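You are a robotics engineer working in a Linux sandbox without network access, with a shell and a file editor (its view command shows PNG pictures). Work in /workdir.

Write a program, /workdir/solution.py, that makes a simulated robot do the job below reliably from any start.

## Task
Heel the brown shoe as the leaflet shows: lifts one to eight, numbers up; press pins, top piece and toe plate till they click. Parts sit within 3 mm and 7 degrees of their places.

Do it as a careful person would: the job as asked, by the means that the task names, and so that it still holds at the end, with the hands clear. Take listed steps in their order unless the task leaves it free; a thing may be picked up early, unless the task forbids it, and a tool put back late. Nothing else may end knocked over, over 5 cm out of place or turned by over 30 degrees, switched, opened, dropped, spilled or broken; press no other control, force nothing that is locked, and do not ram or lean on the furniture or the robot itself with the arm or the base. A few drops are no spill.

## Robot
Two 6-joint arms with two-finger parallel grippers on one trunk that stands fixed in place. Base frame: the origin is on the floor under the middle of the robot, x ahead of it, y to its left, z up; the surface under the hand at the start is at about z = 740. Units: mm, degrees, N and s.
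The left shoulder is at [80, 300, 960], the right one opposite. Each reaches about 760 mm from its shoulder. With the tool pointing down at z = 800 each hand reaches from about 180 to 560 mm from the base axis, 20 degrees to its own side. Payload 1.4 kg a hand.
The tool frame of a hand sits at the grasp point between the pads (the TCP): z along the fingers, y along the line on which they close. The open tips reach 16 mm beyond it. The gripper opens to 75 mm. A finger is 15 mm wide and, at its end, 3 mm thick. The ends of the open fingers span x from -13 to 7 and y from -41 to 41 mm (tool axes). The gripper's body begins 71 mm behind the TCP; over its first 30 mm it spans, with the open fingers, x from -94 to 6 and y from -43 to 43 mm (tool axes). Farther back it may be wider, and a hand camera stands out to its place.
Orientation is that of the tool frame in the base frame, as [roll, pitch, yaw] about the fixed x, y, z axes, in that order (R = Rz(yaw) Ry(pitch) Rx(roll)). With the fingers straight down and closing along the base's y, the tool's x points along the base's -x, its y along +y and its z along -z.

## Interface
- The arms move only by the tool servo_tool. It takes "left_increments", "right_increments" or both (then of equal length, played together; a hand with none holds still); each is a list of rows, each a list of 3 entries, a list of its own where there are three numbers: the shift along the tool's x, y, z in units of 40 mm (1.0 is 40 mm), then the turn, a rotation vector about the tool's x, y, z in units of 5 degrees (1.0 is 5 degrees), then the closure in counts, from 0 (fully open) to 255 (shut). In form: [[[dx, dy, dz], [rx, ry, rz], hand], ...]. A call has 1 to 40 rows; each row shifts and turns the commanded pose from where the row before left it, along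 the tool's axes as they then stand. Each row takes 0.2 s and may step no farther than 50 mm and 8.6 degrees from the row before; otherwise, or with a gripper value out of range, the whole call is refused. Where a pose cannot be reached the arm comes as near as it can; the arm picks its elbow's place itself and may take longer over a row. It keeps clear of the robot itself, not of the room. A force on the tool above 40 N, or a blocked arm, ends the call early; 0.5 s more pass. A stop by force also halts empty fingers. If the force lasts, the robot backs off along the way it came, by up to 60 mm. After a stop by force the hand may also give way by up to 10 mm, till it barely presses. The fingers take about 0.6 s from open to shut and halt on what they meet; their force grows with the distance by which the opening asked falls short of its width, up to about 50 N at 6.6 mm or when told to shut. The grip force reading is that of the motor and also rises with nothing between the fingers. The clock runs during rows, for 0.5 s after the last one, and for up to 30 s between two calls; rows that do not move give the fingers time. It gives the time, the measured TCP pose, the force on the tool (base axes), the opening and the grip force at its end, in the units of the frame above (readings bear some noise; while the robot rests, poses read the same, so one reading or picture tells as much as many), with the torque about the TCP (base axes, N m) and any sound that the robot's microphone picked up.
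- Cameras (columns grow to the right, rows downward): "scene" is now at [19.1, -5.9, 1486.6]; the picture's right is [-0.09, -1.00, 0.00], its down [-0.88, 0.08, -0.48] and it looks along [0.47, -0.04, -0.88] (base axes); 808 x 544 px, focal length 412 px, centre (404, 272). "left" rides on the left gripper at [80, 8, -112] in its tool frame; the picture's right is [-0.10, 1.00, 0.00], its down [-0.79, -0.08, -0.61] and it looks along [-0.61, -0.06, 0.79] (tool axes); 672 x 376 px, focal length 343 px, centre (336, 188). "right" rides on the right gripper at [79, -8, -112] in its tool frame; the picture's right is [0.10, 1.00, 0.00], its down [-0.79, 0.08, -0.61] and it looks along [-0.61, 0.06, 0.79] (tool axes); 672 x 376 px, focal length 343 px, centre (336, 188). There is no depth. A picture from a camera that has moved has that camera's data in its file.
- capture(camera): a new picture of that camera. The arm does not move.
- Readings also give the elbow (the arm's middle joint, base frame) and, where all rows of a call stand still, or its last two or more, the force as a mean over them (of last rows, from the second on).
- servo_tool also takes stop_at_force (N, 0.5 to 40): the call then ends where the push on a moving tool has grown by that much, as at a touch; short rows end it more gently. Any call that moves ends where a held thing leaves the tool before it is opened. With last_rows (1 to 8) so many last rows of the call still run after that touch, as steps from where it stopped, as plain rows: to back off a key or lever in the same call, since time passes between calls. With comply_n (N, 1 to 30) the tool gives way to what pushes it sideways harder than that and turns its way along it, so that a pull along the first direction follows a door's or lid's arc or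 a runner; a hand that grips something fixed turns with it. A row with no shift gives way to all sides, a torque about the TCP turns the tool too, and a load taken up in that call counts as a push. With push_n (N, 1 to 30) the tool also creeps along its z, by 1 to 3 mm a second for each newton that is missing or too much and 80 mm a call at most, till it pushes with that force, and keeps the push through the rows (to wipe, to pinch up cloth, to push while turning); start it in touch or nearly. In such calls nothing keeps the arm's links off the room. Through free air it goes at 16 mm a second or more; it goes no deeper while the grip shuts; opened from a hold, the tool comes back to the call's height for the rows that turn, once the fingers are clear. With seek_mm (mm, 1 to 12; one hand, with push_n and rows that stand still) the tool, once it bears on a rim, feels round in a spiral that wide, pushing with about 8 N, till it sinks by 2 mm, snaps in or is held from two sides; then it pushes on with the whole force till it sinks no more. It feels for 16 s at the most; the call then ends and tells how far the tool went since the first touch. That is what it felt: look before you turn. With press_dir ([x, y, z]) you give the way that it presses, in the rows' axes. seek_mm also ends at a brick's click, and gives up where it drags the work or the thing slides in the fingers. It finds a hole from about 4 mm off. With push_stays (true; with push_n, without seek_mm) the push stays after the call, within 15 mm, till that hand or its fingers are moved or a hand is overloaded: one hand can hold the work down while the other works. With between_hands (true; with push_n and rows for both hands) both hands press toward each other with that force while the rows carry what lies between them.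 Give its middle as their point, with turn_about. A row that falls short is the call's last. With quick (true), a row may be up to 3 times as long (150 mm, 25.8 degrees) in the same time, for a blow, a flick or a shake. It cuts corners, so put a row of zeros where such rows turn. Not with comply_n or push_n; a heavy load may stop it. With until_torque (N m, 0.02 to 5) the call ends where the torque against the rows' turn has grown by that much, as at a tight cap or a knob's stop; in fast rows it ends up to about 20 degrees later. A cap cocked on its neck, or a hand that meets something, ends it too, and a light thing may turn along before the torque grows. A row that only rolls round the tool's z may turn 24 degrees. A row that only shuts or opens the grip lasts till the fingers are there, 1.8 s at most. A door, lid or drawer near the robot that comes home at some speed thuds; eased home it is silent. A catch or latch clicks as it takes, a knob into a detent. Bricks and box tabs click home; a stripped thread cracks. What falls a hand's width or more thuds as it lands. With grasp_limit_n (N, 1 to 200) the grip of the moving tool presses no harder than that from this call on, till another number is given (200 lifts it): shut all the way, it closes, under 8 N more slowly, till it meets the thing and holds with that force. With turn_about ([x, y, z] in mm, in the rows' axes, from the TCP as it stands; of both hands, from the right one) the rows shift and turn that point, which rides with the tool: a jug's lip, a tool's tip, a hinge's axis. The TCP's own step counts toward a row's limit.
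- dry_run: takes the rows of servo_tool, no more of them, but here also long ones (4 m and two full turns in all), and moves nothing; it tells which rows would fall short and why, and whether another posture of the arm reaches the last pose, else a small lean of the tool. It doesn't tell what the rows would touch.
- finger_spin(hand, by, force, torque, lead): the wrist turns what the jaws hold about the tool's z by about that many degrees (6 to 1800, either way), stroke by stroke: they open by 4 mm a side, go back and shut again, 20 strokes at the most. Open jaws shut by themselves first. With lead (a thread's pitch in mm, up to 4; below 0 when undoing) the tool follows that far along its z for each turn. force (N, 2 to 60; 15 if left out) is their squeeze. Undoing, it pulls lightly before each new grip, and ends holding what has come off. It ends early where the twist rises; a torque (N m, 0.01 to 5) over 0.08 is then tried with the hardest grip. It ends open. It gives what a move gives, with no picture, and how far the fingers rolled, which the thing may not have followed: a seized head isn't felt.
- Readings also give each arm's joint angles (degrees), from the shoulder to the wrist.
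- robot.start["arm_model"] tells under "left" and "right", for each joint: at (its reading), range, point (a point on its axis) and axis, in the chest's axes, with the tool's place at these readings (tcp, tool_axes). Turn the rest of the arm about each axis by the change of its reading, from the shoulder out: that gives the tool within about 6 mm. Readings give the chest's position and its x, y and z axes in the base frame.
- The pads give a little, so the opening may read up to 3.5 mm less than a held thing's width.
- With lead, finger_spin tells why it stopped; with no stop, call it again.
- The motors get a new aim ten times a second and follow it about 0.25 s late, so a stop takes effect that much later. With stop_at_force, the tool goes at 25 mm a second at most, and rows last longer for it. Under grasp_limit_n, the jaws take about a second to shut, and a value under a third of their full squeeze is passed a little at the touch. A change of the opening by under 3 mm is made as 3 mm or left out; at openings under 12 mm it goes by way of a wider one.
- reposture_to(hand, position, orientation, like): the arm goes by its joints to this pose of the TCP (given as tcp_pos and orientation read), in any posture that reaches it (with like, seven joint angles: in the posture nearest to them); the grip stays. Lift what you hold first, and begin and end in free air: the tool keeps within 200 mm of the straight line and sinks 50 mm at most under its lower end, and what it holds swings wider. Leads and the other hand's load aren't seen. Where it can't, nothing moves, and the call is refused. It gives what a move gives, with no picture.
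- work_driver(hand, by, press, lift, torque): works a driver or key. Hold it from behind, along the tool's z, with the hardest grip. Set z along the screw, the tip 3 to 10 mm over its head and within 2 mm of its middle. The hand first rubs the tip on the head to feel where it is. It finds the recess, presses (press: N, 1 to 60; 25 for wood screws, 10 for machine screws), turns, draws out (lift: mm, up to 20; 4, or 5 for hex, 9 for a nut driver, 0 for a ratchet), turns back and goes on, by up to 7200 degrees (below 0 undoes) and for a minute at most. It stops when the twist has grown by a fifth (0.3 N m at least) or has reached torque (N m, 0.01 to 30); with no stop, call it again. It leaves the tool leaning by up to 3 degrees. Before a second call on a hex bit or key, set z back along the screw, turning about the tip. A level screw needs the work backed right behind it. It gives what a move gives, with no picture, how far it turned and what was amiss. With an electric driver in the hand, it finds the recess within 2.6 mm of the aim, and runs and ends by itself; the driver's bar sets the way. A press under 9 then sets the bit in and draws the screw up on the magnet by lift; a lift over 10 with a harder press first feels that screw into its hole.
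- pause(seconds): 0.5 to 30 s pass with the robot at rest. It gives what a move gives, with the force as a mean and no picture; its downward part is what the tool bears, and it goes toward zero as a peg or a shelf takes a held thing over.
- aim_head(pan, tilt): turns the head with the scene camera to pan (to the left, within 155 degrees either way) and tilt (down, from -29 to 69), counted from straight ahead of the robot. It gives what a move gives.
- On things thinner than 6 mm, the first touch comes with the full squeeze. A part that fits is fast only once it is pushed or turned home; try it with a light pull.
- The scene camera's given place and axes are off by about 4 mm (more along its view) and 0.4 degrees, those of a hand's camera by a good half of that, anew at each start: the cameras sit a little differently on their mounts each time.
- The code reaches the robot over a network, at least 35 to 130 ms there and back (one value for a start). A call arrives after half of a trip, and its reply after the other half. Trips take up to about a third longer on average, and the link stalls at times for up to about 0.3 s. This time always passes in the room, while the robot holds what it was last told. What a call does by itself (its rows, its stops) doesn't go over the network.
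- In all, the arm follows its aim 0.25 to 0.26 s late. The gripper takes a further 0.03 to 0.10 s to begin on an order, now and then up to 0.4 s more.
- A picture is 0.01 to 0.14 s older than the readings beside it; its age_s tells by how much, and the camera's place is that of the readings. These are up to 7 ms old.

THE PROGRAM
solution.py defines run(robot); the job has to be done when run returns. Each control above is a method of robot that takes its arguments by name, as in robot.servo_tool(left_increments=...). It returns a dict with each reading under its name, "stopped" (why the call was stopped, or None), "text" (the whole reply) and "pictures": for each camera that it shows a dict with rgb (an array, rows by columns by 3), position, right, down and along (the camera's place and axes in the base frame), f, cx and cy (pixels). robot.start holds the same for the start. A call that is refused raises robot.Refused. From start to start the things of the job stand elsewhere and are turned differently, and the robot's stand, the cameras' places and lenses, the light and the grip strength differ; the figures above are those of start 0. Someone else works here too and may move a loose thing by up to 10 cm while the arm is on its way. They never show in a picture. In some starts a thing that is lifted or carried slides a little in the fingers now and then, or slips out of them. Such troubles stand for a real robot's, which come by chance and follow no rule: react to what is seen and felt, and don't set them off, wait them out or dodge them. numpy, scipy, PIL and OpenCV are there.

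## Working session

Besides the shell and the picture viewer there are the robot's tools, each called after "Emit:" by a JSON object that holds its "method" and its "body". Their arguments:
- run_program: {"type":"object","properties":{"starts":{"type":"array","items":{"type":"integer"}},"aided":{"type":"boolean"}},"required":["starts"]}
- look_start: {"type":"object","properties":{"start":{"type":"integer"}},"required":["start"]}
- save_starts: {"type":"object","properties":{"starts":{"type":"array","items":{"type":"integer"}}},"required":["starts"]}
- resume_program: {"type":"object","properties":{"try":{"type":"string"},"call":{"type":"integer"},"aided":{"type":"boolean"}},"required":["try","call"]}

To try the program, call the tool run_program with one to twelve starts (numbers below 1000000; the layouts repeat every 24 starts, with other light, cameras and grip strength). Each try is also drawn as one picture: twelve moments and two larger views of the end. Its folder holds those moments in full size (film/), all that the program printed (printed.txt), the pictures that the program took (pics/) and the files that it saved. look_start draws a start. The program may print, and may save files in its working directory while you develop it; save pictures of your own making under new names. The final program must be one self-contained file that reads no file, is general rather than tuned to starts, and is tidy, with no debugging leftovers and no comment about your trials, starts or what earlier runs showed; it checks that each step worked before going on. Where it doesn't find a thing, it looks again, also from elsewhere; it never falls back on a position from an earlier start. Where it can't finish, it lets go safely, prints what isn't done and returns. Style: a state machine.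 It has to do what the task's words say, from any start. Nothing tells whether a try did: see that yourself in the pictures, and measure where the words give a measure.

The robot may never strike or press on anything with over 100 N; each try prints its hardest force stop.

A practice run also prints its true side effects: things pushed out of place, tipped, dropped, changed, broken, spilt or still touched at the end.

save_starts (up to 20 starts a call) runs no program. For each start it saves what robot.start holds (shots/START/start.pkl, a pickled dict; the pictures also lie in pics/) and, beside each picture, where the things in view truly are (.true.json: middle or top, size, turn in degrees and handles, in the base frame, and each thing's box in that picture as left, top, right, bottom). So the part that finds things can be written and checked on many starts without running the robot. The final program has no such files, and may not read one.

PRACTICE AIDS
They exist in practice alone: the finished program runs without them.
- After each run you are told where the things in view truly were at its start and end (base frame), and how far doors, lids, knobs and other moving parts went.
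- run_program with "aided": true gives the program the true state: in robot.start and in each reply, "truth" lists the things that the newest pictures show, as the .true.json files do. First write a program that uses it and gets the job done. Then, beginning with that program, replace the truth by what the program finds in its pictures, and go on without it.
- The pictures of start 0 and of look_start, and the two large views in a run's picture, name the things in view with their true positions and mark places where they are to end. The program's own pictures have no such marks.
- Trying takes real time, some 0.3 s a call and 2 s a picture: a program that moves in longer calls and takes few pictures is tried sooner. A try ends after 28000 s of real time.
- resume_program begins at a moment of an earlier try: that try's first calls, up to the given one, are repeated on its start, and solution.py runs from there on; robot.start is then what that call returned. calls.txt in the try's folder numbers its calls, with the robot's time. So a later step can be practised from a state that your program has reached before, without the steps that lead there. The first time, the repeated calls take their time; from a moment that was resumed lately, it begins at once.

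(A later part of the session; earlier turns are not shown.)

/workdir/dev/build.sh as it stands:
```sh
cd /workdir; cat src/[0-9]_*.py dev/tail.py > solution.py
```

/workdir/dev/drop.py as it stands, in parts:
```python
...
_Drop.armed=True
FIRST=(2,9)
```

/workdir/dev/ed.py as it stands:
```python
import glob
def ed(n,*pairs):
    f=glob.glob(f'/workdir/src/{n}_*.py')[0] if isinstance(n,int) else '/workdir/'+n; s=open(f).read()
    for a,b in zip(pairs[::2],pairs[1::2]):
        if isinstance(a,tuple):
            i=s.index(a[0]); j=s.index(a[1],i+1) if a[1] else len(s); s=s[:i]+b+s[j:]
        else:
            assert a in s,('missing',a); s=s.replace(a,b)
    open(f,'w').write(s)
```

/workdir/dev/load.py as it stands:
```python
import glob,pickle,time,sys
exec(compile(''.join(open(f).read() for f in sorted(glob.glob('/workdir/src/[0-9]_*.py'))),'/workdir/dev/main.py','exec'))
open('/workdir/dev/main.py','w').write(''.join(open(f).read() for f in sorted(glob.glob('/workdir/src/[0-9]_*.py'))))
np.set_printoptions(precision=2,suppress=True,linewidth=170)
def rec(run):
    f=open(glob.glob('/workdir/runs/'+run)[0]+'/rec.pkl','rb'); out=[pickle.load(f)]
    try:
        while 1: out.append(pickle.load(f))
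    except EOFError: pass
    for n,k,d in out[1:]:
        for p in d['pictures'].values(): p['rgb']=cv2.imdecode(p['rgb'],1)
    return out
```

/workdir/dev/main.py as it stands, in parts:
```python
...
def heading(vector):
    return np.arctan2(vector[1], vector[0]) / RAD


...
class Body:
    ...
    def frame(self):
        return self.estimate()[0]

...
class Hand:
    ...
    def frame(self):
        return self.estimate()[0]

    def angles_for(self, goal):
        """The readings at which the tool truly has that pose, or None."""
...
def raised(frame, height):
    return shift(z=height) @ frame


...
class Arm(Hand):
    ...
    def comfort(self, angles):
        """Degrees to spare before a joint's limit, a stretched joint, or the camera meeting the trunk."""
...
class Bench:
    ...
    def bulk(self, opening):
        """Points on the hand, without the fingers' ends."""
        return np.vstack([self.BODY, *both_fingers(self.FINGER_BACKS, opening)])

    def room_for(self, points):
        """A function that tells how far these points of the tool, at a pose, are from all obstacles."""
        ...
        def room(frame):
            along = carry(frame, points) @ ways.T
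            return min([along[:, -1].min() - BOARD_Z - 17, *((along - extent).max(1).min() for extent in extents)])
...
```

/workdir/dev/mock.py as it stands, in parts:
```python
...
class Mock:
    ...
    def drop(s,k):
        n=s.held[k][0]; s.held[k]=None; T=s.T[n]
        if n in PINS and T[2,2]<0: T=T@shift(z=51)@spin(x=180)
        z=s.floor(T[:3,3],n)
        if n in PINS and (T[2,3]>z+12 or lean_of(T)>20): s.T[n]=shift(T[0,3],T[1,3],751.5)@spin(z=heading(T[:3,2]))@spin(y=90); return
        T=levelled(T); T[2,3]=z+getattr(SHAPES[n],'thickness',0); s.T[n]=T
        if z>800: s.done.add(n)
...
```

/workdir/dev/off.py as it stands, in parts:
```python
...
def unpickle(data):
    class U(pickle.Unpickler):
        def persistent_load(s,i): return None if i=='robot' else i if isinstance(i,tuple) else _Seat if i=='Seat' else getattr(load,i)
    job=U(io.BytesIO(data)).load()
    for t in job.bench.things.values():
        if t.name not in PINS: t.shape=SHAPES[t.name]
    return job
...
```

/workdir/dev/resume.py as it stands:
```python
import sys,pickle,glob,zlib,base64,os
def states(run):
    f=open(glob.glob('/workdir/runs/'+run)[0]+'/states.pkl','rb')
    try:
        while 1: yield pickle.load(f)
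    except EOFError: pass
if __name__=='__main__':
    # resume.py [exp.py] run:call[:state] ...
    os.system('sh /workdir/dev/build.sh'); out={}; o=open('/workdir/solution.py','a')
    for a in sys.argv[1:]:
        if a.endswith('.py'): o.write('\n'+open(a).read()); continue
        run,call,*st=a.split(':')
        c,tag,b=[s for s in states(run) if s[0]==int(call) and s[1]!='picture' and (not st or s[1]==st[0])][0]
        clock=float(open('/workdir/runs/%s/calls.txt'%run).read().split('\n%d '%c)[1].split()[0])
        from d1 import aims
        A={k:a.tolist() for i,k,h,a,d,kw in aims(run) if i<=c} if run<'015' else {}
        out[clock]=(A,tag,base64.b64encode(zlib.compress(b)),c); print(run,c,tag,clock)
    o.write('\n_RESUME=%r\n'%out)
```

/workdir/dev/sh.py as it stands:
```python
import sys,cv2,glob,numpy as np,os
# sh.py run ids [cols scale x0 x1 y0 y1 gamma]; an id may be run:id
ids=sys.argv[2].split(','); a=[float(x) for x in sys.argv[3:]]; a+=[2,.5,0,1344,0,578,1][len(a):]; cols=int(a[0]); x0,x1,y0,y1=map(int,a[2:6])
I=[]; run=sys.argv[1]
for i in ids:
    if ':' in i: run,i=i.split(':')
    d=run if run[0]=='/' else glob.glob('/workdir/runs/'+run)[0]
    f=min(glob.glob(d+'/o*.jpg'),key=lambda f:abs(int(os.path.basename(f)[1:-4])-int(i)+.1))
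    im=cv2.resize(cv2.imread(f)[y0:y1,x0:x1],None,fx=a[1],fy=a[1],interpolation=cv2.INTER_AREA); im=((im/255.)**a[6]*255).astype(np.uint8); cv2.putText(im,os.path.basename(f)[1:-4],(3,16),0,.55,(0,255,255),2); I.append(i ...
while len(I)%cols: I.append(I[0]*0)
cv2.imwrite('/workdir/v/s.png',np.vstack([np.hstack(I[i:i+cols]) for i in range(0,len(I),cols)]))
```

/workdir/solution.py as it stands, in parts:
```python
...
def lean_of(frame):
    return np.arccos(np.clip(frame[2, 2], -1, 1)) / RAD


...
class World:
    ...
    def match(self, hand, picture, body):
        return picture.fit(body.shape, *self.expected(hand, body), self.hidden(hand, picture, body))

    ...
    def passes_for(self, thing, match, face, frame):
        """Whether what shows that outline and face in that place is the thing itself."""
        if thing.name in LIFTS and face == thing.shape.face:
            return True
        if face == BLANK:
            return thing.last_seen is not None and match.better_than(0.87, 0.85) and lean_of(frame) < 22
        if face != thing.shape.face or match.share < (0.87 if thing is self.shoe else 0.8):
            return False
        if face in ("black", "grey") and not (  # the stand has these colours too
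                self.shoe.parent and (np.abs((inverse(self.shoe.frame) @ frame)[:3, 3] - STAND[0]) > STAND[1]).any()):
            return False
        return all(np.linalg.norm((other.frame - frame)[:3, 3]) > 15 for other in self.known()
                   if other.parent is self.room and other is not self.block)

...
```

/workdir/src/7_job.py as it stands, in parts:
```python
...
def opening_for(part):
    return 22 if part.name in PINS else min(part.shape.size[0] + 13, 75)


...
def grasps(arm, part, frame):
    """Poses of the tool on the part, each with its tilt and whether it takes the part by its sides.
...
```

Emit:
{"method": "run_program", "body": {"starts": [24,25,26,34,35,43], "aided": true}}

```text
start 24: the program ran to its end; ended at 543 s after 254 calls; force stops 0; side effects: none; picture: runs/031_start24/film.png
truly, at the start (base frame, mm): number one heel lift middle [540.0, 305.0, 760.0], turned -90.0 degrees; number two heel lift middle [425.0, -281.0, 760.0], turned -90.0 degrees; number three heel lift middle [425.0, 197.0, 760.0], turned -90.0 degrees; number four heel lift middle [540.0, -389.0, 760.0], turned -90.0 degrees; number five heel lift middle [540.0, 195.0, 760.0], turned -90.0 degrees; number six heel lift middle [425.0, 298.0, 760.0], turned -90.0 degrees; number seven heel lift middle [425.0, -393.0, 760.0], turned -90.0 degrees; number eight heel lift middle [540.0, -289.0, 760.0], turned -90.0 degrees; heel pin middle [345.0, -110.0, 775.0], turned -90.0 degrees; toe plate middle [344.0, -197.0, 757.0], turned -90.0 degrees; brown lasted shoe middle [500.0, -75.0, 828.0], turned -90.0 degrees; heel building board middle [455.0, -45.0, 752.0], turned -90.0 degrees; blue sock middle [706.0, -469.0, 743.0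], its own corners (two of the hem, then the upper outer ends) [[647.0, -611.0, 745.0], [777.0, -479.0, 744.0], [722.0, -305.0, 745.0], [664.0, -327.0, 748.0]], the middle of its top edge [693.0, -489.0, 743.0], 100% lying open; right-foot cork footbed middle [555.0, 292.0, 514.0], turned 90.0 degrees; red flannel middle [719.0, 506.0, 758.0], its own corners [[663.0, 558.0, 741.0], [694.0, 451.0, 741.0], [825.0, 431.0, 741.0], [774.0, 617.0, 741.0]], 35% lying open; yellow duster middle [783.0, 309.0, 756.0], its own corners [[884.0, 357.0, 741.0], [858.0, 244.0, 741.0], [793.0, 209.0, 771.0], [671.0, 314.0, 741.0]], 36% lying open
truly, at the end (base frame, mm): number one heel lift middle [384.0, -65.0, 760.0], turned -149.0 degrees; number two heel lift middle [425.0, -281.0, 760.0], turned -90.0 degrees; number three heel lift middle [425.0, 197.0, 760.0], turned -90.0 degrees; number four heel lift middle [540.0, -389.0, 760.0], turned -90.0 degrees; number five heel lift middle [540.0, 195.0, 760.0], turned -90.0 degrees; number six heel lift middle [425.0, 298.0, 760.0], turned -90.0 degrees; number seven heel lift middle [425.0, -393.0, 760.0], turned -90.0 degrees; number eight heel lift middle [540.0, -289.0, 760.0], turned -90.0 degrees; heel pin middle [500.0, 5.0, 886.0], turned -72.0 degrees; heel pin middle [500.0, 27.0, 886.0], turned -64.0 degrees; toe plate middle [344.0, -197.0, 757.0], turned -90.0 degrees; brown lasted shoe middle [500.0, -75.0, 828.0], turned -90.0 degrees; heel building board middle [455.0, -45.0, 752.0], turned -90.0 degrees
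Stopped: the lift 1 is out of reach. Not done: lift 1.

start 25: the program ran to its end; ended at 365 s after 193 calls; force stops 0; side effects: none; picture: runs/031_start25/film.png
truly, at the start (base frame, mm): number one heel lift middle [490.0, 405.0, 760.0], turned -90.0 degrees; number two heel lift middle [375.0, -181.0, 760.0], turned -90.0 degrees; number three heel lift middle [375.0, 297.0, 760.0], turned -90.0 degrees; number four heel lift middle [490.0, -289.0, 760.0], turned -90.0 degrees; number five heel lift middle [490.0, 295.0, 760.0], turned -90.0 degrees; number six heel lift middle [375.0, 398.0, 760.0], turned -90.0 degrees; number seven heel lift middle [375.0, -293.0, 760.0], turned -90.0 degrees; number eight heel lift middle [490.0, -189.0, 760.0], turned -90.0 degrees; rubber top piece middle [295.0, 130.0, 762.0], turned -90.0 degrees; toe plate middle [294.0, -97.0, 757.0], turned -90.0 degrees; brown lasted shoe middle [450.0, 25.0, 828.0], turned -90.0 degrees; heel building board middle [405.0, 55.0, 752.0], turned -90.0 degrees; blue sock middle [656.0, -369.0, 743.0], its own corners (two of the hem, then the upper outer ends) [[597.0, -511.0, 745.0], [727.0, -379.0, 744.0], [672.0, -205.0, 745.0], [614.0, -227.0, 748.0]], the middle of its top edge [643.0, -389.0, 743.0], 100% lying open; yellow duster middle [733.0, 409.0, 756.0], its own corners [[834.0, 457.0, 741.0], [808.0, 344.0, 741.0], [743.0, 309.0, 771.0], [621.0, 414.0, 741.0]], 36% lying open; right-foot sandal sole middle [505.0, 260.0, 524.0], turned 90.0 degrees; blue sock middle [761.0, -369.0, 743.0], its own corners (two of the hem, then the upper outer ends) [[702.0, -512.0, 744.0], [832.0, -379.0, 744.0], [777.0, -205.0, 745.0], [719.0, -227.0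, 748.0]], the middle of its top edge [748.0, -389.0, 743.0], 100% lying open
truly, at the end (base frame, mm): number one heel lift middle [450.0, 128.0, 874.0], turned -90.0 degrees; number two heel lift middle [375.0, -181.0, 760.0], turned -90.0 degrees; number three heel lift middle [375.0, 297.0, 760.0], turned -90.0 degrees; number four heel lift middle [490.0, -289.0, 760.0], turned -90.0 degrees; number five heel lift middle [490.0, 295.0, 760.0], turned -90.0 degrees; number six heel lift middle [375.0, 398.0, 760.0], turned -90.0 degrees; number seven heel lift middle [375.0, -293.0, 760.0], turned -90.0 degrees; number eight heel lift middle [490.0, -189.0, 760.0], turned -90.0 degrees; heel pin middle [450.0, 127.0, 886.0], turned -63.0 degrees; heel pin middle [450.0, 105.0, 886.0], turned -64.0 degrees; rubber top piece middle [295.0, 130.0, 762.0], turned -90.0 degrees; toe plate middle [294.0, -97.0, 757.0], turned -90.0 degrees; brown lasted shoe middle [450.0, 25.0, 828.0], turned -90.0 degrees; heel building board middle [405.0, 55.0, 752.0], turned -90.0 degrees

start 26: the program ran to its end; ended at 374 s after 210 calls; force stops 0; side effects: none; picture: runs/031_start26/film.png
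truly, at the start (base frame, mm): number one heel lift middle [590.0, 405.0, 760.0], turned -90.0 degrees; number two heel lift middle [475.0, -181.0, 760.0], turned -90.0 degrees; number three heel lift middle [475.0, 297.0, 760.0], turned -90.0 degrees; number four heel lift middle [590.0, -289.0, 760.0], turned -90.0 degrees; number five heel lift middle [590.0, 295.0, 760.0], turned -90.0 degrees; number six heel lift middle [475.0, 398.0, 760.0], turned -90.0 degrees; number seven heel lift middle [475.0, -293.0, 760.0], turned -90.0 degrees; number eight heel lift middle [590.0, -189.0, 760.0], turned -90.0 degrees; rubber top piece middle [395.0, 130.0, 762.0], turned -90.0 degrees; toe plate middle [394.0, -97.0, 757.0], turned -90.0 degrees; heel building board middle [505.0, 55.0, 752.0], turned -90.0 degrees; brown lasted shoe middle [550.0, 25.0, 828.0], turned -90.0 degrees; blue sock middle [756.0, -369.0, 743.0], its own corners (two of the hem, then the upper outer ends) [[697.0, -511.0, 745.0], [827.0, -379.0, 744.0], [772.0, -205.0, 745.0], [714.0, -227.0, 748.0]], the middle of its top edge [743.0, -389.0, 743.0], 100% lying open; box lid middle [310.0, -648.0, 668.0], turned -90.0 degrees; right-foot sandal sole middle [605.0, 260.0, 524.0], turned 90.0 degrees; right-foot cork footbed middle [605.0, 392.0, 514.0], turned 90.0 degrees
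truly, at the end (base frame, mm): number one heel lift middle [550.0, 128.0, 874.0], turned -90.0 degrees; number two heel lift middle [475.0, -181.0, 760.0], turned -90.0 degrees; number three heel lift middle [475.0, 297.0, 760.0], turned -90.0 degrees; number four heel lift middle [590.0, -289.0, 760.0], turned -90.0 degrees; number five heel lift middle [590.0, 295.0, 760.0], turned -90.0 degrees; number six heel lift middle [475.0, 398.0, 760.0], turned -90.0 degrees; number seven heel lift middle [475.0, -293.0, 760.0], turned -90.0 degrees; number eight heel lift middle [590.0, -189.0, 760.0], turned -90.0 degrees; heel pin middle [550.0, 105.0, 886.0], turned -70.0 degrees; heel pin middle [550.0, 127.0, 886.0], turned -63.0 degrees; rubber top piece middle [395.0, 130.0, 762.0], turned -90.0 degrees; toe plate middle [394.0, -97.0, 757.0], turned -90.0 degrees; brown lasted shoe middle [550.0, 25.0, 828.0], turned -90.0 degrees; yellow right-foot shoe last middle [140.0, -648.0, 1074.0], turned 99.0 degrees; heel building board middle [505.0, 55.0, 752.0], turned -90.0 degrees

start 34: the program ran to its end; ended at 367 s after 208 calls; force stops 0; side effects: none; picture: runs/031_start34/film.png
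truly, at the start (base frame, mm): number one heel lift middle [540.0, 255.0, 760.0], turned -90.0 degrees; number two heel lift middle [425.0, -331.0, 760.0], turned -90.0 degrees; number three heel lift middle [425.0, 147.0, 760.0], turned -90.0 degrees; number four heel lift middle [540.0, -439.0, 760.0], turned -90.0 degrees; number five heel lift middle [540.0, 145.0, 760.0], turned -90.0 degrees; number six heel lift middle [425.0, 248.0, 760.0], turned -90.0 degrees; number seven heel lift middle [425.0, -443.0, 760.0], turned -90.0 degrees; number eight heel lift middle [540.0, -339.0, 760.0], turned -90.0 degrees; heel pin middle [345.0, -115.0, 775.0], turned -90.0 degrees; heel pin middle [345.0, -160.0, 775.0], turned -90.0 degrees; toe plate middle [344.0, -247.0, 757.0], turned -90.0 degrees; brown lasted shoe middle [500.0, -125.0, 828.0], turned -90.0 degrees; heel building board middle [455.0, -95.0, 752.0], turned -90.0 degrees; red flannel middle [719.0, 456.0, 758.0], its own corners [[663.0, 508.0, 741.0], [694.0, 401.0, 741.0], [825.0, 381.0, 741.0], [774.0, 567.0, 741.0]], 35% lying open; blue sock middle [706.0, -519.0, 743.0], its own corners (two of the hem, then the upper outer ends) [[647.0, -661.0, 745.0], [777.0, -529.0, 744.0], [722.0, -355.0, 745.0], [664.0, -377.0, 748.0]], the middle of its top edge [693.0, -539.0, 743.0], 100% lying open; right-foot cork footbed middle [555.0, 242.0, 514.0], turned 90.0 degrees
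truly, at the end (base frame, mm): number one heel lift middle [500.0, -22.0, 874.0], turned -90.0 degrees; number two heel lift middle [425.0, -331.0, 760.0], turned -90.0 degrees; number three heel lift middle [425.0, 147.0, 760.0], turned -90.0 degrees; number four heel lift middle [540.0, -439.0, 760.0], turned -90.0 degrees; number five heel lift middle [540.0, 145.0, 760.0], turned -90.0 degrees; number six heel lift middle [425.0, 248.0, 760.0], turned -90.0 degrees; number seven heel lift middle [425.0, -443.0, 760.0], turned -90.0 degrees; number eight heel lift middle [540.0, -339.0, 760.0], turned -90.0 degrees; heel pin middle [500.0, -45.0, 886.0], turned -94.0 degrees; heel pin middle [500.0, -23.0, 886.0], turned -81.0 degrees; rubber top piece middle [345.0, -20.0, 762.0], turned -90.0 degrees; toe plate middle [344.0, -247.0, 757.0], turned -90.0 degrees; brown lasted shoe middle [500.0, -125.0, 828.0], turned -90.0 degrees; heel building board middle [455.0, -95.0, 752.0], turned -90.0 degrees

start 35: the program ran to its end; ended at 361 s after 193 calls; force stops 0; side effects: none; picture: runs/031_start35/film.png
truly, at the start (base frame, mm): number one heel lift middle [540.0, 455.0, 760.0], turned -90.0 degrees; number two heel lift middle [425.0, -131.0, 760.0], turned -90.0 degrees; number three heel lift middle [425.0, 347.0, 760.0], turned -90.0 degrees; number four heel lift middle [540.0, -239.0, 760.0], turned -90.0 degrees; number five heel lift middle [540.0, 345.0, 760.0], turned -90.0 degrees; number six heel lift middle [425.0, 448.0, 760.0], turned -90.0 degrees; number seven heel lift middle [425.0, -243.0, 760.0], turned -90.0 degrees; number eight heel lift middle [540.0, -139.0, 760.0], turned -90.0 degrees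; rubber top piece middle [345.0, 180.0, 762.0], turned -90.0 degrees; brown lasted shoe middle [500.0, 75.0, 828.0], turned -90.0 degrees; heel building board middle [455.0, 105.0, 752.0], turned -90.0 degrees; blue sock middle [706.0, -319.0, 743.0], its own corners (two of the hem, then the upper outer ends) [[647.0, -461.0, 745.0], [777.0, -329.0, 744.0], [722.0, -155.0, 745.0], [664.0, -177.0, 748.0]], the middle of its top edge [693.0, -339.0, 743.0], 100% lying open; right-foot sandal sole middle [555.0, 310.0, 524.0], turned 90.0 degrees; right-foot cork footbed middle [555.0, 442.0, 514.0], turned 90.0 degrees; heel leaflet middle [792.0, 120.0, 873.0], turned -81.0 degrees; shoe box middle [260.0, -598.0, 623.0], turned -90.0 degrees
truly, at the end (base frame, mm): number one heel lift middle [500.0, 178.0, 874.0], turned -90.0 degrees; number two heel lift middle [425.0, -131.0, 760.0], turned -90.0 degrees; number three heel lift middle [425.0, 347.0, 760.0], turned -90.0 degrees; number four heel lift middle [540.0, -239.0, 760.0], turned -90.0 degrees; number five heel lift middle [540.0, 345.0, 760.0], turned -90.0 degrees; number six heel lift middle [425.0, 448.0, 760.0], turned -90.0 degrees; number seven heel lift middle [425.0, -243.0, 760.0], turned -90.0 degrees; number eight heel lift middle [540.0, -139.0, 760.0], turned -90.0 degrees; heel pin middle [500.0, 155.0, 886.0], turned -68.0 degrees; heel pin middle [500.0, 178.0, 886.0], turned -58.0 degrees; rubber top piece middle [345.0, 180.0, 762.0], turned -90.0 degrees; toe plate middle [344.0, -47.0, 757.0], turned -90.0 degrees; brown lasted shoe middle [500.0, 75.0, 828.0], turned -90.0 degrees; heel building board middle [455.0, 105.0, 752.0], turned -90.0 degrees; yellow right-foot shoe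 last middle [90.0, -598.0, 1074.0], turned 99.0 degrees

start 43: the program ran to its end; ended at 370 s after 200 calls; force stops 0; side effects: none; picture: runs/031_start43/film.png
truly, at the start (base frame, mm): number one heel lift middle [590.0, 255.0, 760.0], turned -90.0 degrees; number two heel lift middle [475.0, -331.0, 760.0], turned -90.0 degrees; number three heel lift middle [475.0, 147.0, 760.0], turned -90.0 degrees; number four heel lift middle [590.0, -439.0, 760.0], turned -90.0 degrees; number five heel lift middle [590.0, 145.0, 760.0], turned -90.0 degrees; number six heel lift middle [475.0, 248.0, 760.0], turned -90.0 degrees; number seven heel lift middle [475.0, -443.0, 760.0], turned -90.0 degrees; number eight heel lift middle [590.0, -339.0, 760.0], turned -90.0 degrees; heel pin middle [395.0, -115.0, 775.0], turned -90.0 degrees; heel pin middle [395.0, -160.0, 775.0], turned -90.0 degrees; rubber top piece middle [395.0, -20.0, 762.0], turned -90.0 degrees; toe plate middle [394.0, -247.0, 757.0], turned -90.0 degrees; brown lasted shoe middle [550.0, -125.0, 828.0], turned -90.0 degrees; heel building board middle [505.0, -95.0, 752.0], turned -90.0 degrees; green box left lid wing middle [532.0, 158.0, 621.0], turned to 0.0 degrees (shut 90.0, open 0.0); red flannel middle [769.0, 456.0, 758.0], its own corners [[713.0, 508.0, 741.0], [744.0, 401.0, 741.0], [875.0, 381.0, 741.0], [824.0, 567.0, 741.0]], 35% lying open
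truly, at the end (base frame, mm): number one heel lift middle [551.0, -22.0, 874.0], turned -90.0 degrees; number two heel lift middle [475.0, -331.0, 760.0], turned -90.0 degrees; number three heel lift middle [475.0, 147.0, 760.0], turned -90.0 degrees; number four heel lift middle [590.0, -439.0, 760.0], turned -90.0 degrees; number five heel lift middle [590.0, 145.0, 760.0], turned -90.0 degrees; number six heel lift middle [475.0, 248.0, 760.0], turned -90.0 degrees; number seven heel lift middle [475.0, -443.0, 760.0], turned -90.0 degrees; number eight heel lift middle [590.0, -339.0, 760.0], turned -90.0 degrees; heel pin middle [551.0, -45.0, 886.0], turned -88.0 degrees; heel pin middle [551.0, -23.0, 886.0], turned -84.0 degrees; rubber top piece middle [395.0, -20.0, 762.0], turned -90.0 degrees; toe plate middle [394.0, -247.0, 757.0], turned -90.0 degrees; brown lasted shoe middle [550.0, -125.0, 828.0], turned -90.0 degrees; heel building board middle [505.0, -95.0, 752.0], turned -90.0 degrees; green box left lid wing middle [532.0, 158.0, 621.0], turned to 0.0 degrees (shut 90.0, open 0.0)
truly, parts that move: green box left lid wing turns from 90 (shut) to 0 (open) degrees: 0 at the start, 0 to 0 on the way, 0 at the end
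```

```bash
cd /workdir; for d in runs/031_*; do echo "--- $d"; sed -n '/REACH lift 1/,$p' $d/log.txt | grep -a "plan\|XX\|found\|TIP\|!!\|sits\|swing -30" | sed 's/  */ /g' | cut -c1-170 | head -22; done
```

```text
--- runs/031_start24
[75 105] plan lift 1 left tilt 22 yaw -0 z 763.8 to block [-1. 45. 90. 21. 90. -2.] [54. 45. 89. 22. 87. -7.]
[92 143] plan lift 1 right tilt 26 yaw -240 z 769.4 to shoe [ 57. 45. 100. 44. 114. -62.] [ 30. 16. 144. -71. 120. -0.]
[104 172] == TIP_OVER lift 1 
[106 174] swing -30.0 missing -1.4 [-1.76 -2.97 -0.44 -1.92 0.58 0.91] [-3.7 -1.1 3.7]
[123 214] found lift 1 [ 494.98 -138.38 912.16] -90.8 lean 1 DOWN
[123 214] plan lift 1 right tilt 21 yaw -1 z 912.2 to block [21. 30. 79. 46. 98. 18.] [ 35. 29. 116. 28. 69. -87.]
[133 241] !! servo_tool {'stopped': 'stopped in row 23 (right hand): the held thing left the tool; the commanded pose is now the measured one', 'heard': 'thud'}
[133 241] XX offer lift 1 the arm was stopped
[151 278] found lift 1 [369.11 -72.35 762.76] 31.7 lean 16 DOWN
[151 278] XX reach lift 1 the lift 1 is out of reach
[191 380] found lift 1 [367.56 -70.46 765.84] 30.7 lean 17 DOWN
[191 380] XX reach lift 1 the lift 1 is out of reach
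[227 468] found lift 1 [493.96 30.04 902.14] 76.0 lean 51 
[227 468] XX reach lift 1 the lift 1 is out of reach
[250 528] found lift 1 [ 572.2 -133.12 931.3 ] 85.5 lean 47 
[250 528] XX reach lift 1 the lift 1 is out of reach
--- runs/031_start25
[79 117] plan lift 1 left tilt 22 yaw 0 z 761.7 to block [-15. 41. 98. 20. 84. -15.] [ 49. 28. 120. 11. 86. -11.]
[96 155] plan lift 1 right tilt 23 yaw -240 z 769.1 to shoe [ 66. 58. 73. 65. 108. -54.] [ 46. 26. 135. -68. 136. -1.]
[107 183] == TIP_OVER lift 1 
[109 186] swing -30.0 missing 0.4 [ 1.09 -0.24 -0.41 -1.04 0.09 0.91] [-2.9 -3.4 4.3]
[122 215] found lift 1 [461.66 -50.05 910.31] -87.1 lean 1 DOWN
[122 215] plan lift 1 right tilt 22 yaw 3 z 910.3 to block [32. 35. 73. 54. 99. 26.] [ 49. 36. 104. 34. 69. -71.]
[137 250] plan lift 1 right tilt 23 yaw -240 z 768.9 to shoe [ 66. 58. 72. 65. 108. -54.] [ 46. 25. 135. -68. 135. -0.]
[145 270] == TIP_OVER lift 1 
[146 271] swing -30.0 missing 0.9 [-1.17 -1.31 0.99 -1.72 0.65 1.68] [-3.4 -4.2 0.7]
[151 281] found lift 1 [459.09 -47.04 911.19] -89.9 lean 0 
[151 281] plan lift 1 right tilt 22 yaw 0 z 911.2 to block [ 33. 35. 72. 56. 101. 29.] [ 49. 36. 104. 33. 69. -71.]
[171 326] plan lift 1 left tilt 22 yaw -60 z 768.8 to shoe [ 50. 28. 120. 11. 85. -11.] [25. 27. 92. 41. 99. 22.]
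[192 362] sits lift 1 [0.43 0.1 1.05 0.75 1.23 0.01]
--- runs/031_start26
[79 109] plan lift 1 left tilt 22 yaw -0 z 763.1 to block [-12. 61. 60. 37. 85. -11.] [ 39. 39. 100. 20. 82. -20.]
[93 142] plan lift 1 right tilt 20 yaw -240 z 768.9 to shoe [ 56. 65. 57. 65. 108. -59.] [ 37. 35. 120. -70. 128. 1.]
[106 171] == TIP_OVER lift 1 
[109 175] swing -30.0 missing 0.5 [-0.63 -1.53 0.34 -1.39 0.4 0.81] [-3.1 -2.6 4. ]
[114 184] found lift 1 [556.29 -46.28 910.93] -89.2 lean 1 DOWN
[114 184] plan lift 1 right tilt 35 yaw 1 z 910.9 to block [ 29. 42. 62. 41. 106. 27.] [ 36. 47. 86. 41. 56. -80.]
[139 239] plan lift 1 right tilt 20 yaw -240 z 768.7 to shoe [ 56. 65. 57. 65. 108. -60.] [ 38. 35. 120. -71. 127. 1.]
[150 262] == TIP_OVER lift 1 
[153 265] swing -30.0 missing -0.2 [-1.66 -2.23 0.15 -1.12 0.47 0.72] [-3.8 -3.6 3.2]
[158 275] found lift 1 [563.34 -43.17 910.28] -87.3 lean 0 
[158 275] plan lift 1 right tilt 34 yaw 3 z 910.3 to block [ 29. 44. 60. 42. 105. 25.] [ 36. 47. 86. 41. 56. -80.]
[173 308] plan lift 1 left tilt 25 yaw -60 z 768.5 to shoe [ 39. 37. 104. 15. 81. -20.] [21. 45. 63. 48. 98. 18.]
[209 371] sits lift 1 [-0.16 0.21 0.14 0.44 -0.41 -0.27]
--- runs/031_start34
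[78 112] plan lift 1 left tilt 22 yaw -0 z 761.9 to block [ 5. 49. 85. 26. 91. 4.] [56. 55. 70. 33. 88. -4.]
[93 146] plan lift 1 right tilt 26 yaw -240 z 769.4 to shoe [ 50. 37. 114. 35. 113. -64.] [ 18. 14. 147. -71. 106. 5.]
[106 176] == TIP_OVER lift 1 
[108 178] swing -30.0 missing -1.2 [-0.35 -3.22 1.34 -2.46 0.58 0.81] [-3.9 -0.3 1.1]
[111 184] found lift 1 [ 512.41 -194.24 912.28] -87.7 lean 1 DOWN
[111 184] plan lift 1 right tilt 21 yaw 2 z 912.3 to block [11. 31. 77. 47. 91. 12.] [ 25. 26. 121. 32. 66. -92.]
[126 216] plan lift 1 right tilt 26 yaw -240 z 769.2 to shoe [ 50. 38. 114. 36. 112. -64.] [ 18. 14. 147. -71. 106. 4.]
[136 239] == TIP_OVER lift 1 
[138 242] swing -30.0 missing -0.1 [-0.55 -4.56 0.36 -2.87 0.13 1.03] [-2.7 -0.6 2.7]
[143 251] found lift 1 [ 500. -193.63 912.05] -91.4 lean 0 
[143 251] plan lift 1 right tilt 22 yaw -1 z 912.0 to block [12. 28. 83. 45. 93. 16.] [ 25. 26. 121. 32. 66. -92.]
[160 288] plan lift 1 right tilt 25 yaw -61 z 769.1 to shoe [ 36. 26. 120. 33. 113. 100.] [ 34. 44. 64. 48. 102. 35.]
[207 364] sits lift 1 [-0.34 0.07 0.19 0.33 -0.61 0.31]
--- runs/031_start35
[78 113] plan lift 1 left tilt 16 yaw 1 z 758.8 to block [-19. 56. 69. 36. 84. -17.] [ 41. 34. 107. 40. 104. 102.]
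[93 147] plan lift 1 left tilt 26 yaw -119 z 769.4 to shoe [ 57. 49. 92. 50. 111. -59.] [ 47. 32. 117. -57. 136. 4.]
[102 172] == TIP_OVER lift 1 
[105 176] swing -30.0 missing -0.1 [ 2.2 -2.7 -0.09 -1.26 -0.6 -1.15] [-2.6 3. 3.7]
[111 190] found lift 1 [523.1 8.74 911.4 ] -90.8 lean 0 DOWN
[111 190] plan lift 1 left tilt 34 yaw -1 z 911.4 to block [ 37. 42. 62. 44. 108. 32.] [ 30. 33. 111. 32. 54. -88.]
[127 230] plan lift 1 left tilt 26 yaw -120 z 769.2 to shoe [ 57. 49. 92. 50. 111. -59.] [ 47. 32. 117. -56. 136. 4.]
[138 256] == TIP_OVER lift 1 
[140 258] swing -30.0 missing 1.0 [ 1.33 -3.06 0.31 -1.34 -0.64 -1.52] [-3.5 4.1 2.6]
[146 272] found lift 1 [523.11 8.38 911.61] -88.2 lean 0 
[146 272] plan lift 1 right tilt 37 yaw 2 z 911.6 to block [ 37. 43. 63. 44. 109. 28.] [ 42. 48. 86. 39. 53. -76.]
[165 313] plan lift 1 left tilt 22 yaw -60 z 769.1 to shoe [ 39. 26. 122. 8. 81. -19.] [16. 30. 87. 39. 95. 16.]
[192 358] sits lift 1 [ 0.8 0.54 0.9 1.18 0.87 -0.42]
--- runs/031_start43
[80 117] plan lift 1 left tilt 22 yaw 0 z 762.2 to block [ 5. 59. 63. 36. 94. 5.] [52. 64. 53. 42. 89. -8.]
[102 165] plan lift 1 right tilt 26 yaw -240 z 769.3 to shoe [ 44. 44. 101. 41. 116. -72.] [ 16. 24. 133. -63. 107. 4.]
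[116 199] == TIP_OVER lift 1 
[118 201] swing -30.0 missing 0.9 [-1.14 -2.38 -0.06 -2.01 0.4 0.37] [-3.6 -1.1 2.1]
[123 209] found lift 1 [ 552.97 -185.66 912.05] -91.3 lean 0 DOWN
[123 209] plan lift 1 right tilt 25 yaw -1 z 912.0 to block [13. 39. 66. 51. 97. 15.] [ 21. 37. 103. 44. 67. -97.]
[142 253] plan lift 1 right tilt 26 yaw -240 z 769.1 to shoe [ 44. 44. 102. 41. 116. -72.] [ 16. 24. 133. -63. 107. 4.]
[154 279] == TIP_OVER lift 1 
[156 282] swing -30.0 missing -0.5 [-0.32 -2.3 -0.56 -1.79 0.2 0.46] [-4. -0.5 4.1]
[161 291] found lift 1 [ 559.83 -187.15 911.9 ] -89.2 lean 0 
[161 291] plan lift 1 right tilt 25 yaw 1 z 911.9 to block [12. 40. 64. 51. 96. 13.] [ 21. 37. 103. 44. 66. -97.]
[176 325] plan lift 1 right tilt 37 yaw -60 z 768.9 to shoe [ 37. 38. 104. 43. 128. 101.] [ 34. 47. 63. 37. 110. 31.]
[199 367] sits lift 1 [-0.24 -0.13 0.39 0.3 -0.41 -0.16]
```

```bash
cd /workdir/dev; cat > j6.py <<'E'
from off import *
run=sys.argv[1]
for c,tag,data in states(run):
    if tag=='reach' and str(c) in sys.argv[2:]:
        job=unpickle(data); b,p=job.bench,job.part
        print(c,p.name,p.frame[:3,3],'n',p.frame[:3,2],'shoe',b.shoe.frame[:2,3],'block',b.block.frame[:3,3]); room=b.room_for(b.bulk(opening_for(p)))
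        for a in b.arms:
            best={}
            for g,t,s in grasps(a,p,p.frame):
                T=p.frame@g; gap=room(T); cf=min(a.comfort(a.angles_for(raised(T,r))) for r in (0,40)); y=round(heading(T[:3,1])-90)
                best[y]=max(best.get(y,(-1e9,)),(min(gap-4,cf-5),t,gap,cf))
            for y,v in best.items(): print('   ',a.name[0],y,np.round(v))
E
python j6.py 031_start24 151; ls ../runs/031_start24 | grep '^o1[45]\|^o22\|^o25' | tr '\n' ' '; python sh.py 031_start24 141,151,227,250 2 0.6 0 1344 0 578
```

```text
151 lift 1 [369.11 -72.35 762.76] n [ 0.28 -0.01  0.96] shoe [493.29  14.71] block [337.62 -88.81 765.13]
    l -58 [-20.  49. -16.  47.]
    l 30 [ 4. 49.  8. 13.]
    l -150 [-14. -29. -10.  13.]
    r -58 [-20.  49. -16.  11.]
    r -238 [-12. -29.  -8.  19.]
    r 30 [ 4. 49.  8. 41.]
o141.jpg o143.jpg o145.jpg o147.jpg o149.jpg o151.jpg o155.jpg o157.jpg o159.jpg o221.jpg o223.jpg o225.jpg o227.jpg o250.jpg 
```

View /workdir/v/s.png

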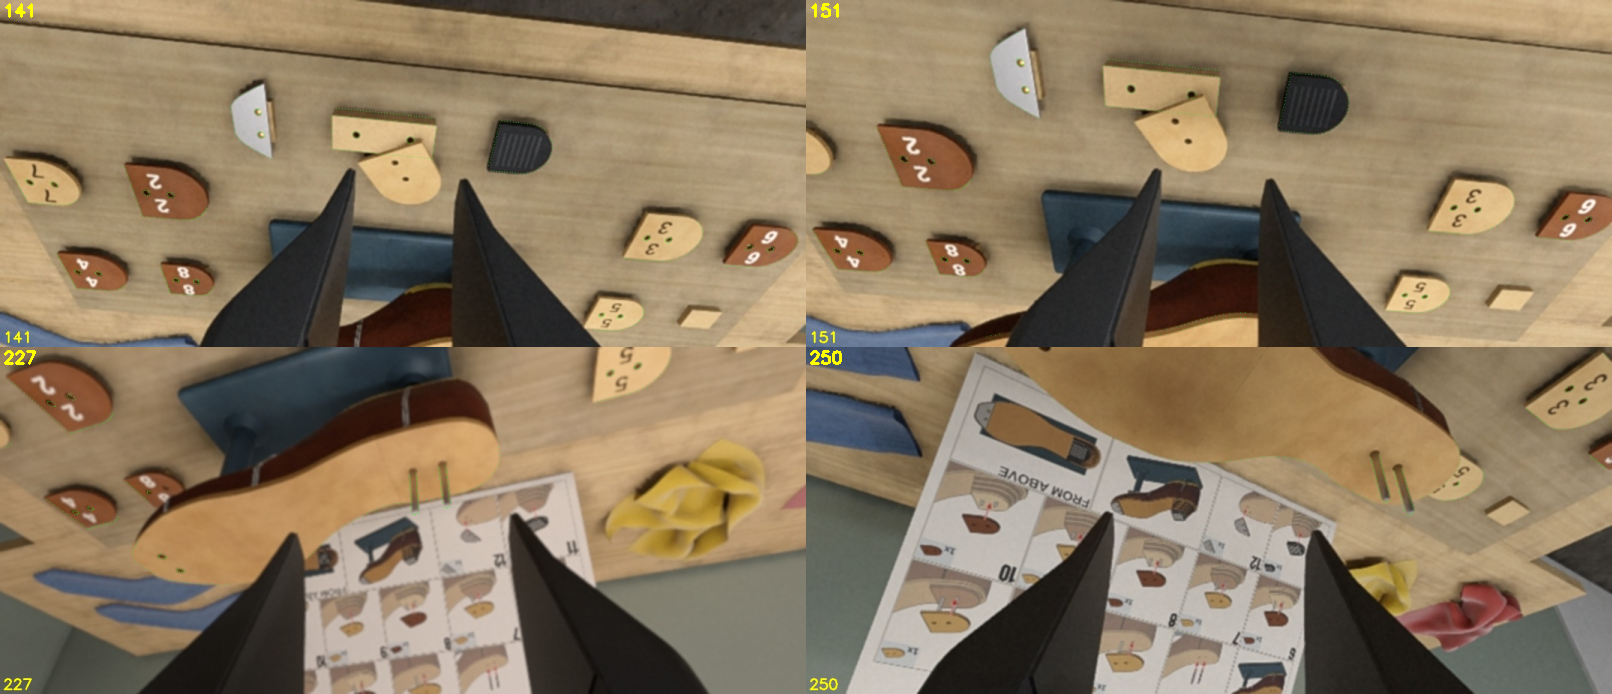

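```bash
cd /workdir/dev; python - <<'E'
from ed import ed
ed(4,'''face == thing.shape.face:
            return True
''','''face == thing.shape.face:
            return lean_of(frame) < 30 or match.share > 0.9
''')
ed('dev/drop.py','FIRST=(2,9)','FIRST=(3,9)')
E
sh build.sh; cat drop.py >> ../solution.py
```

```text
(no output)
```

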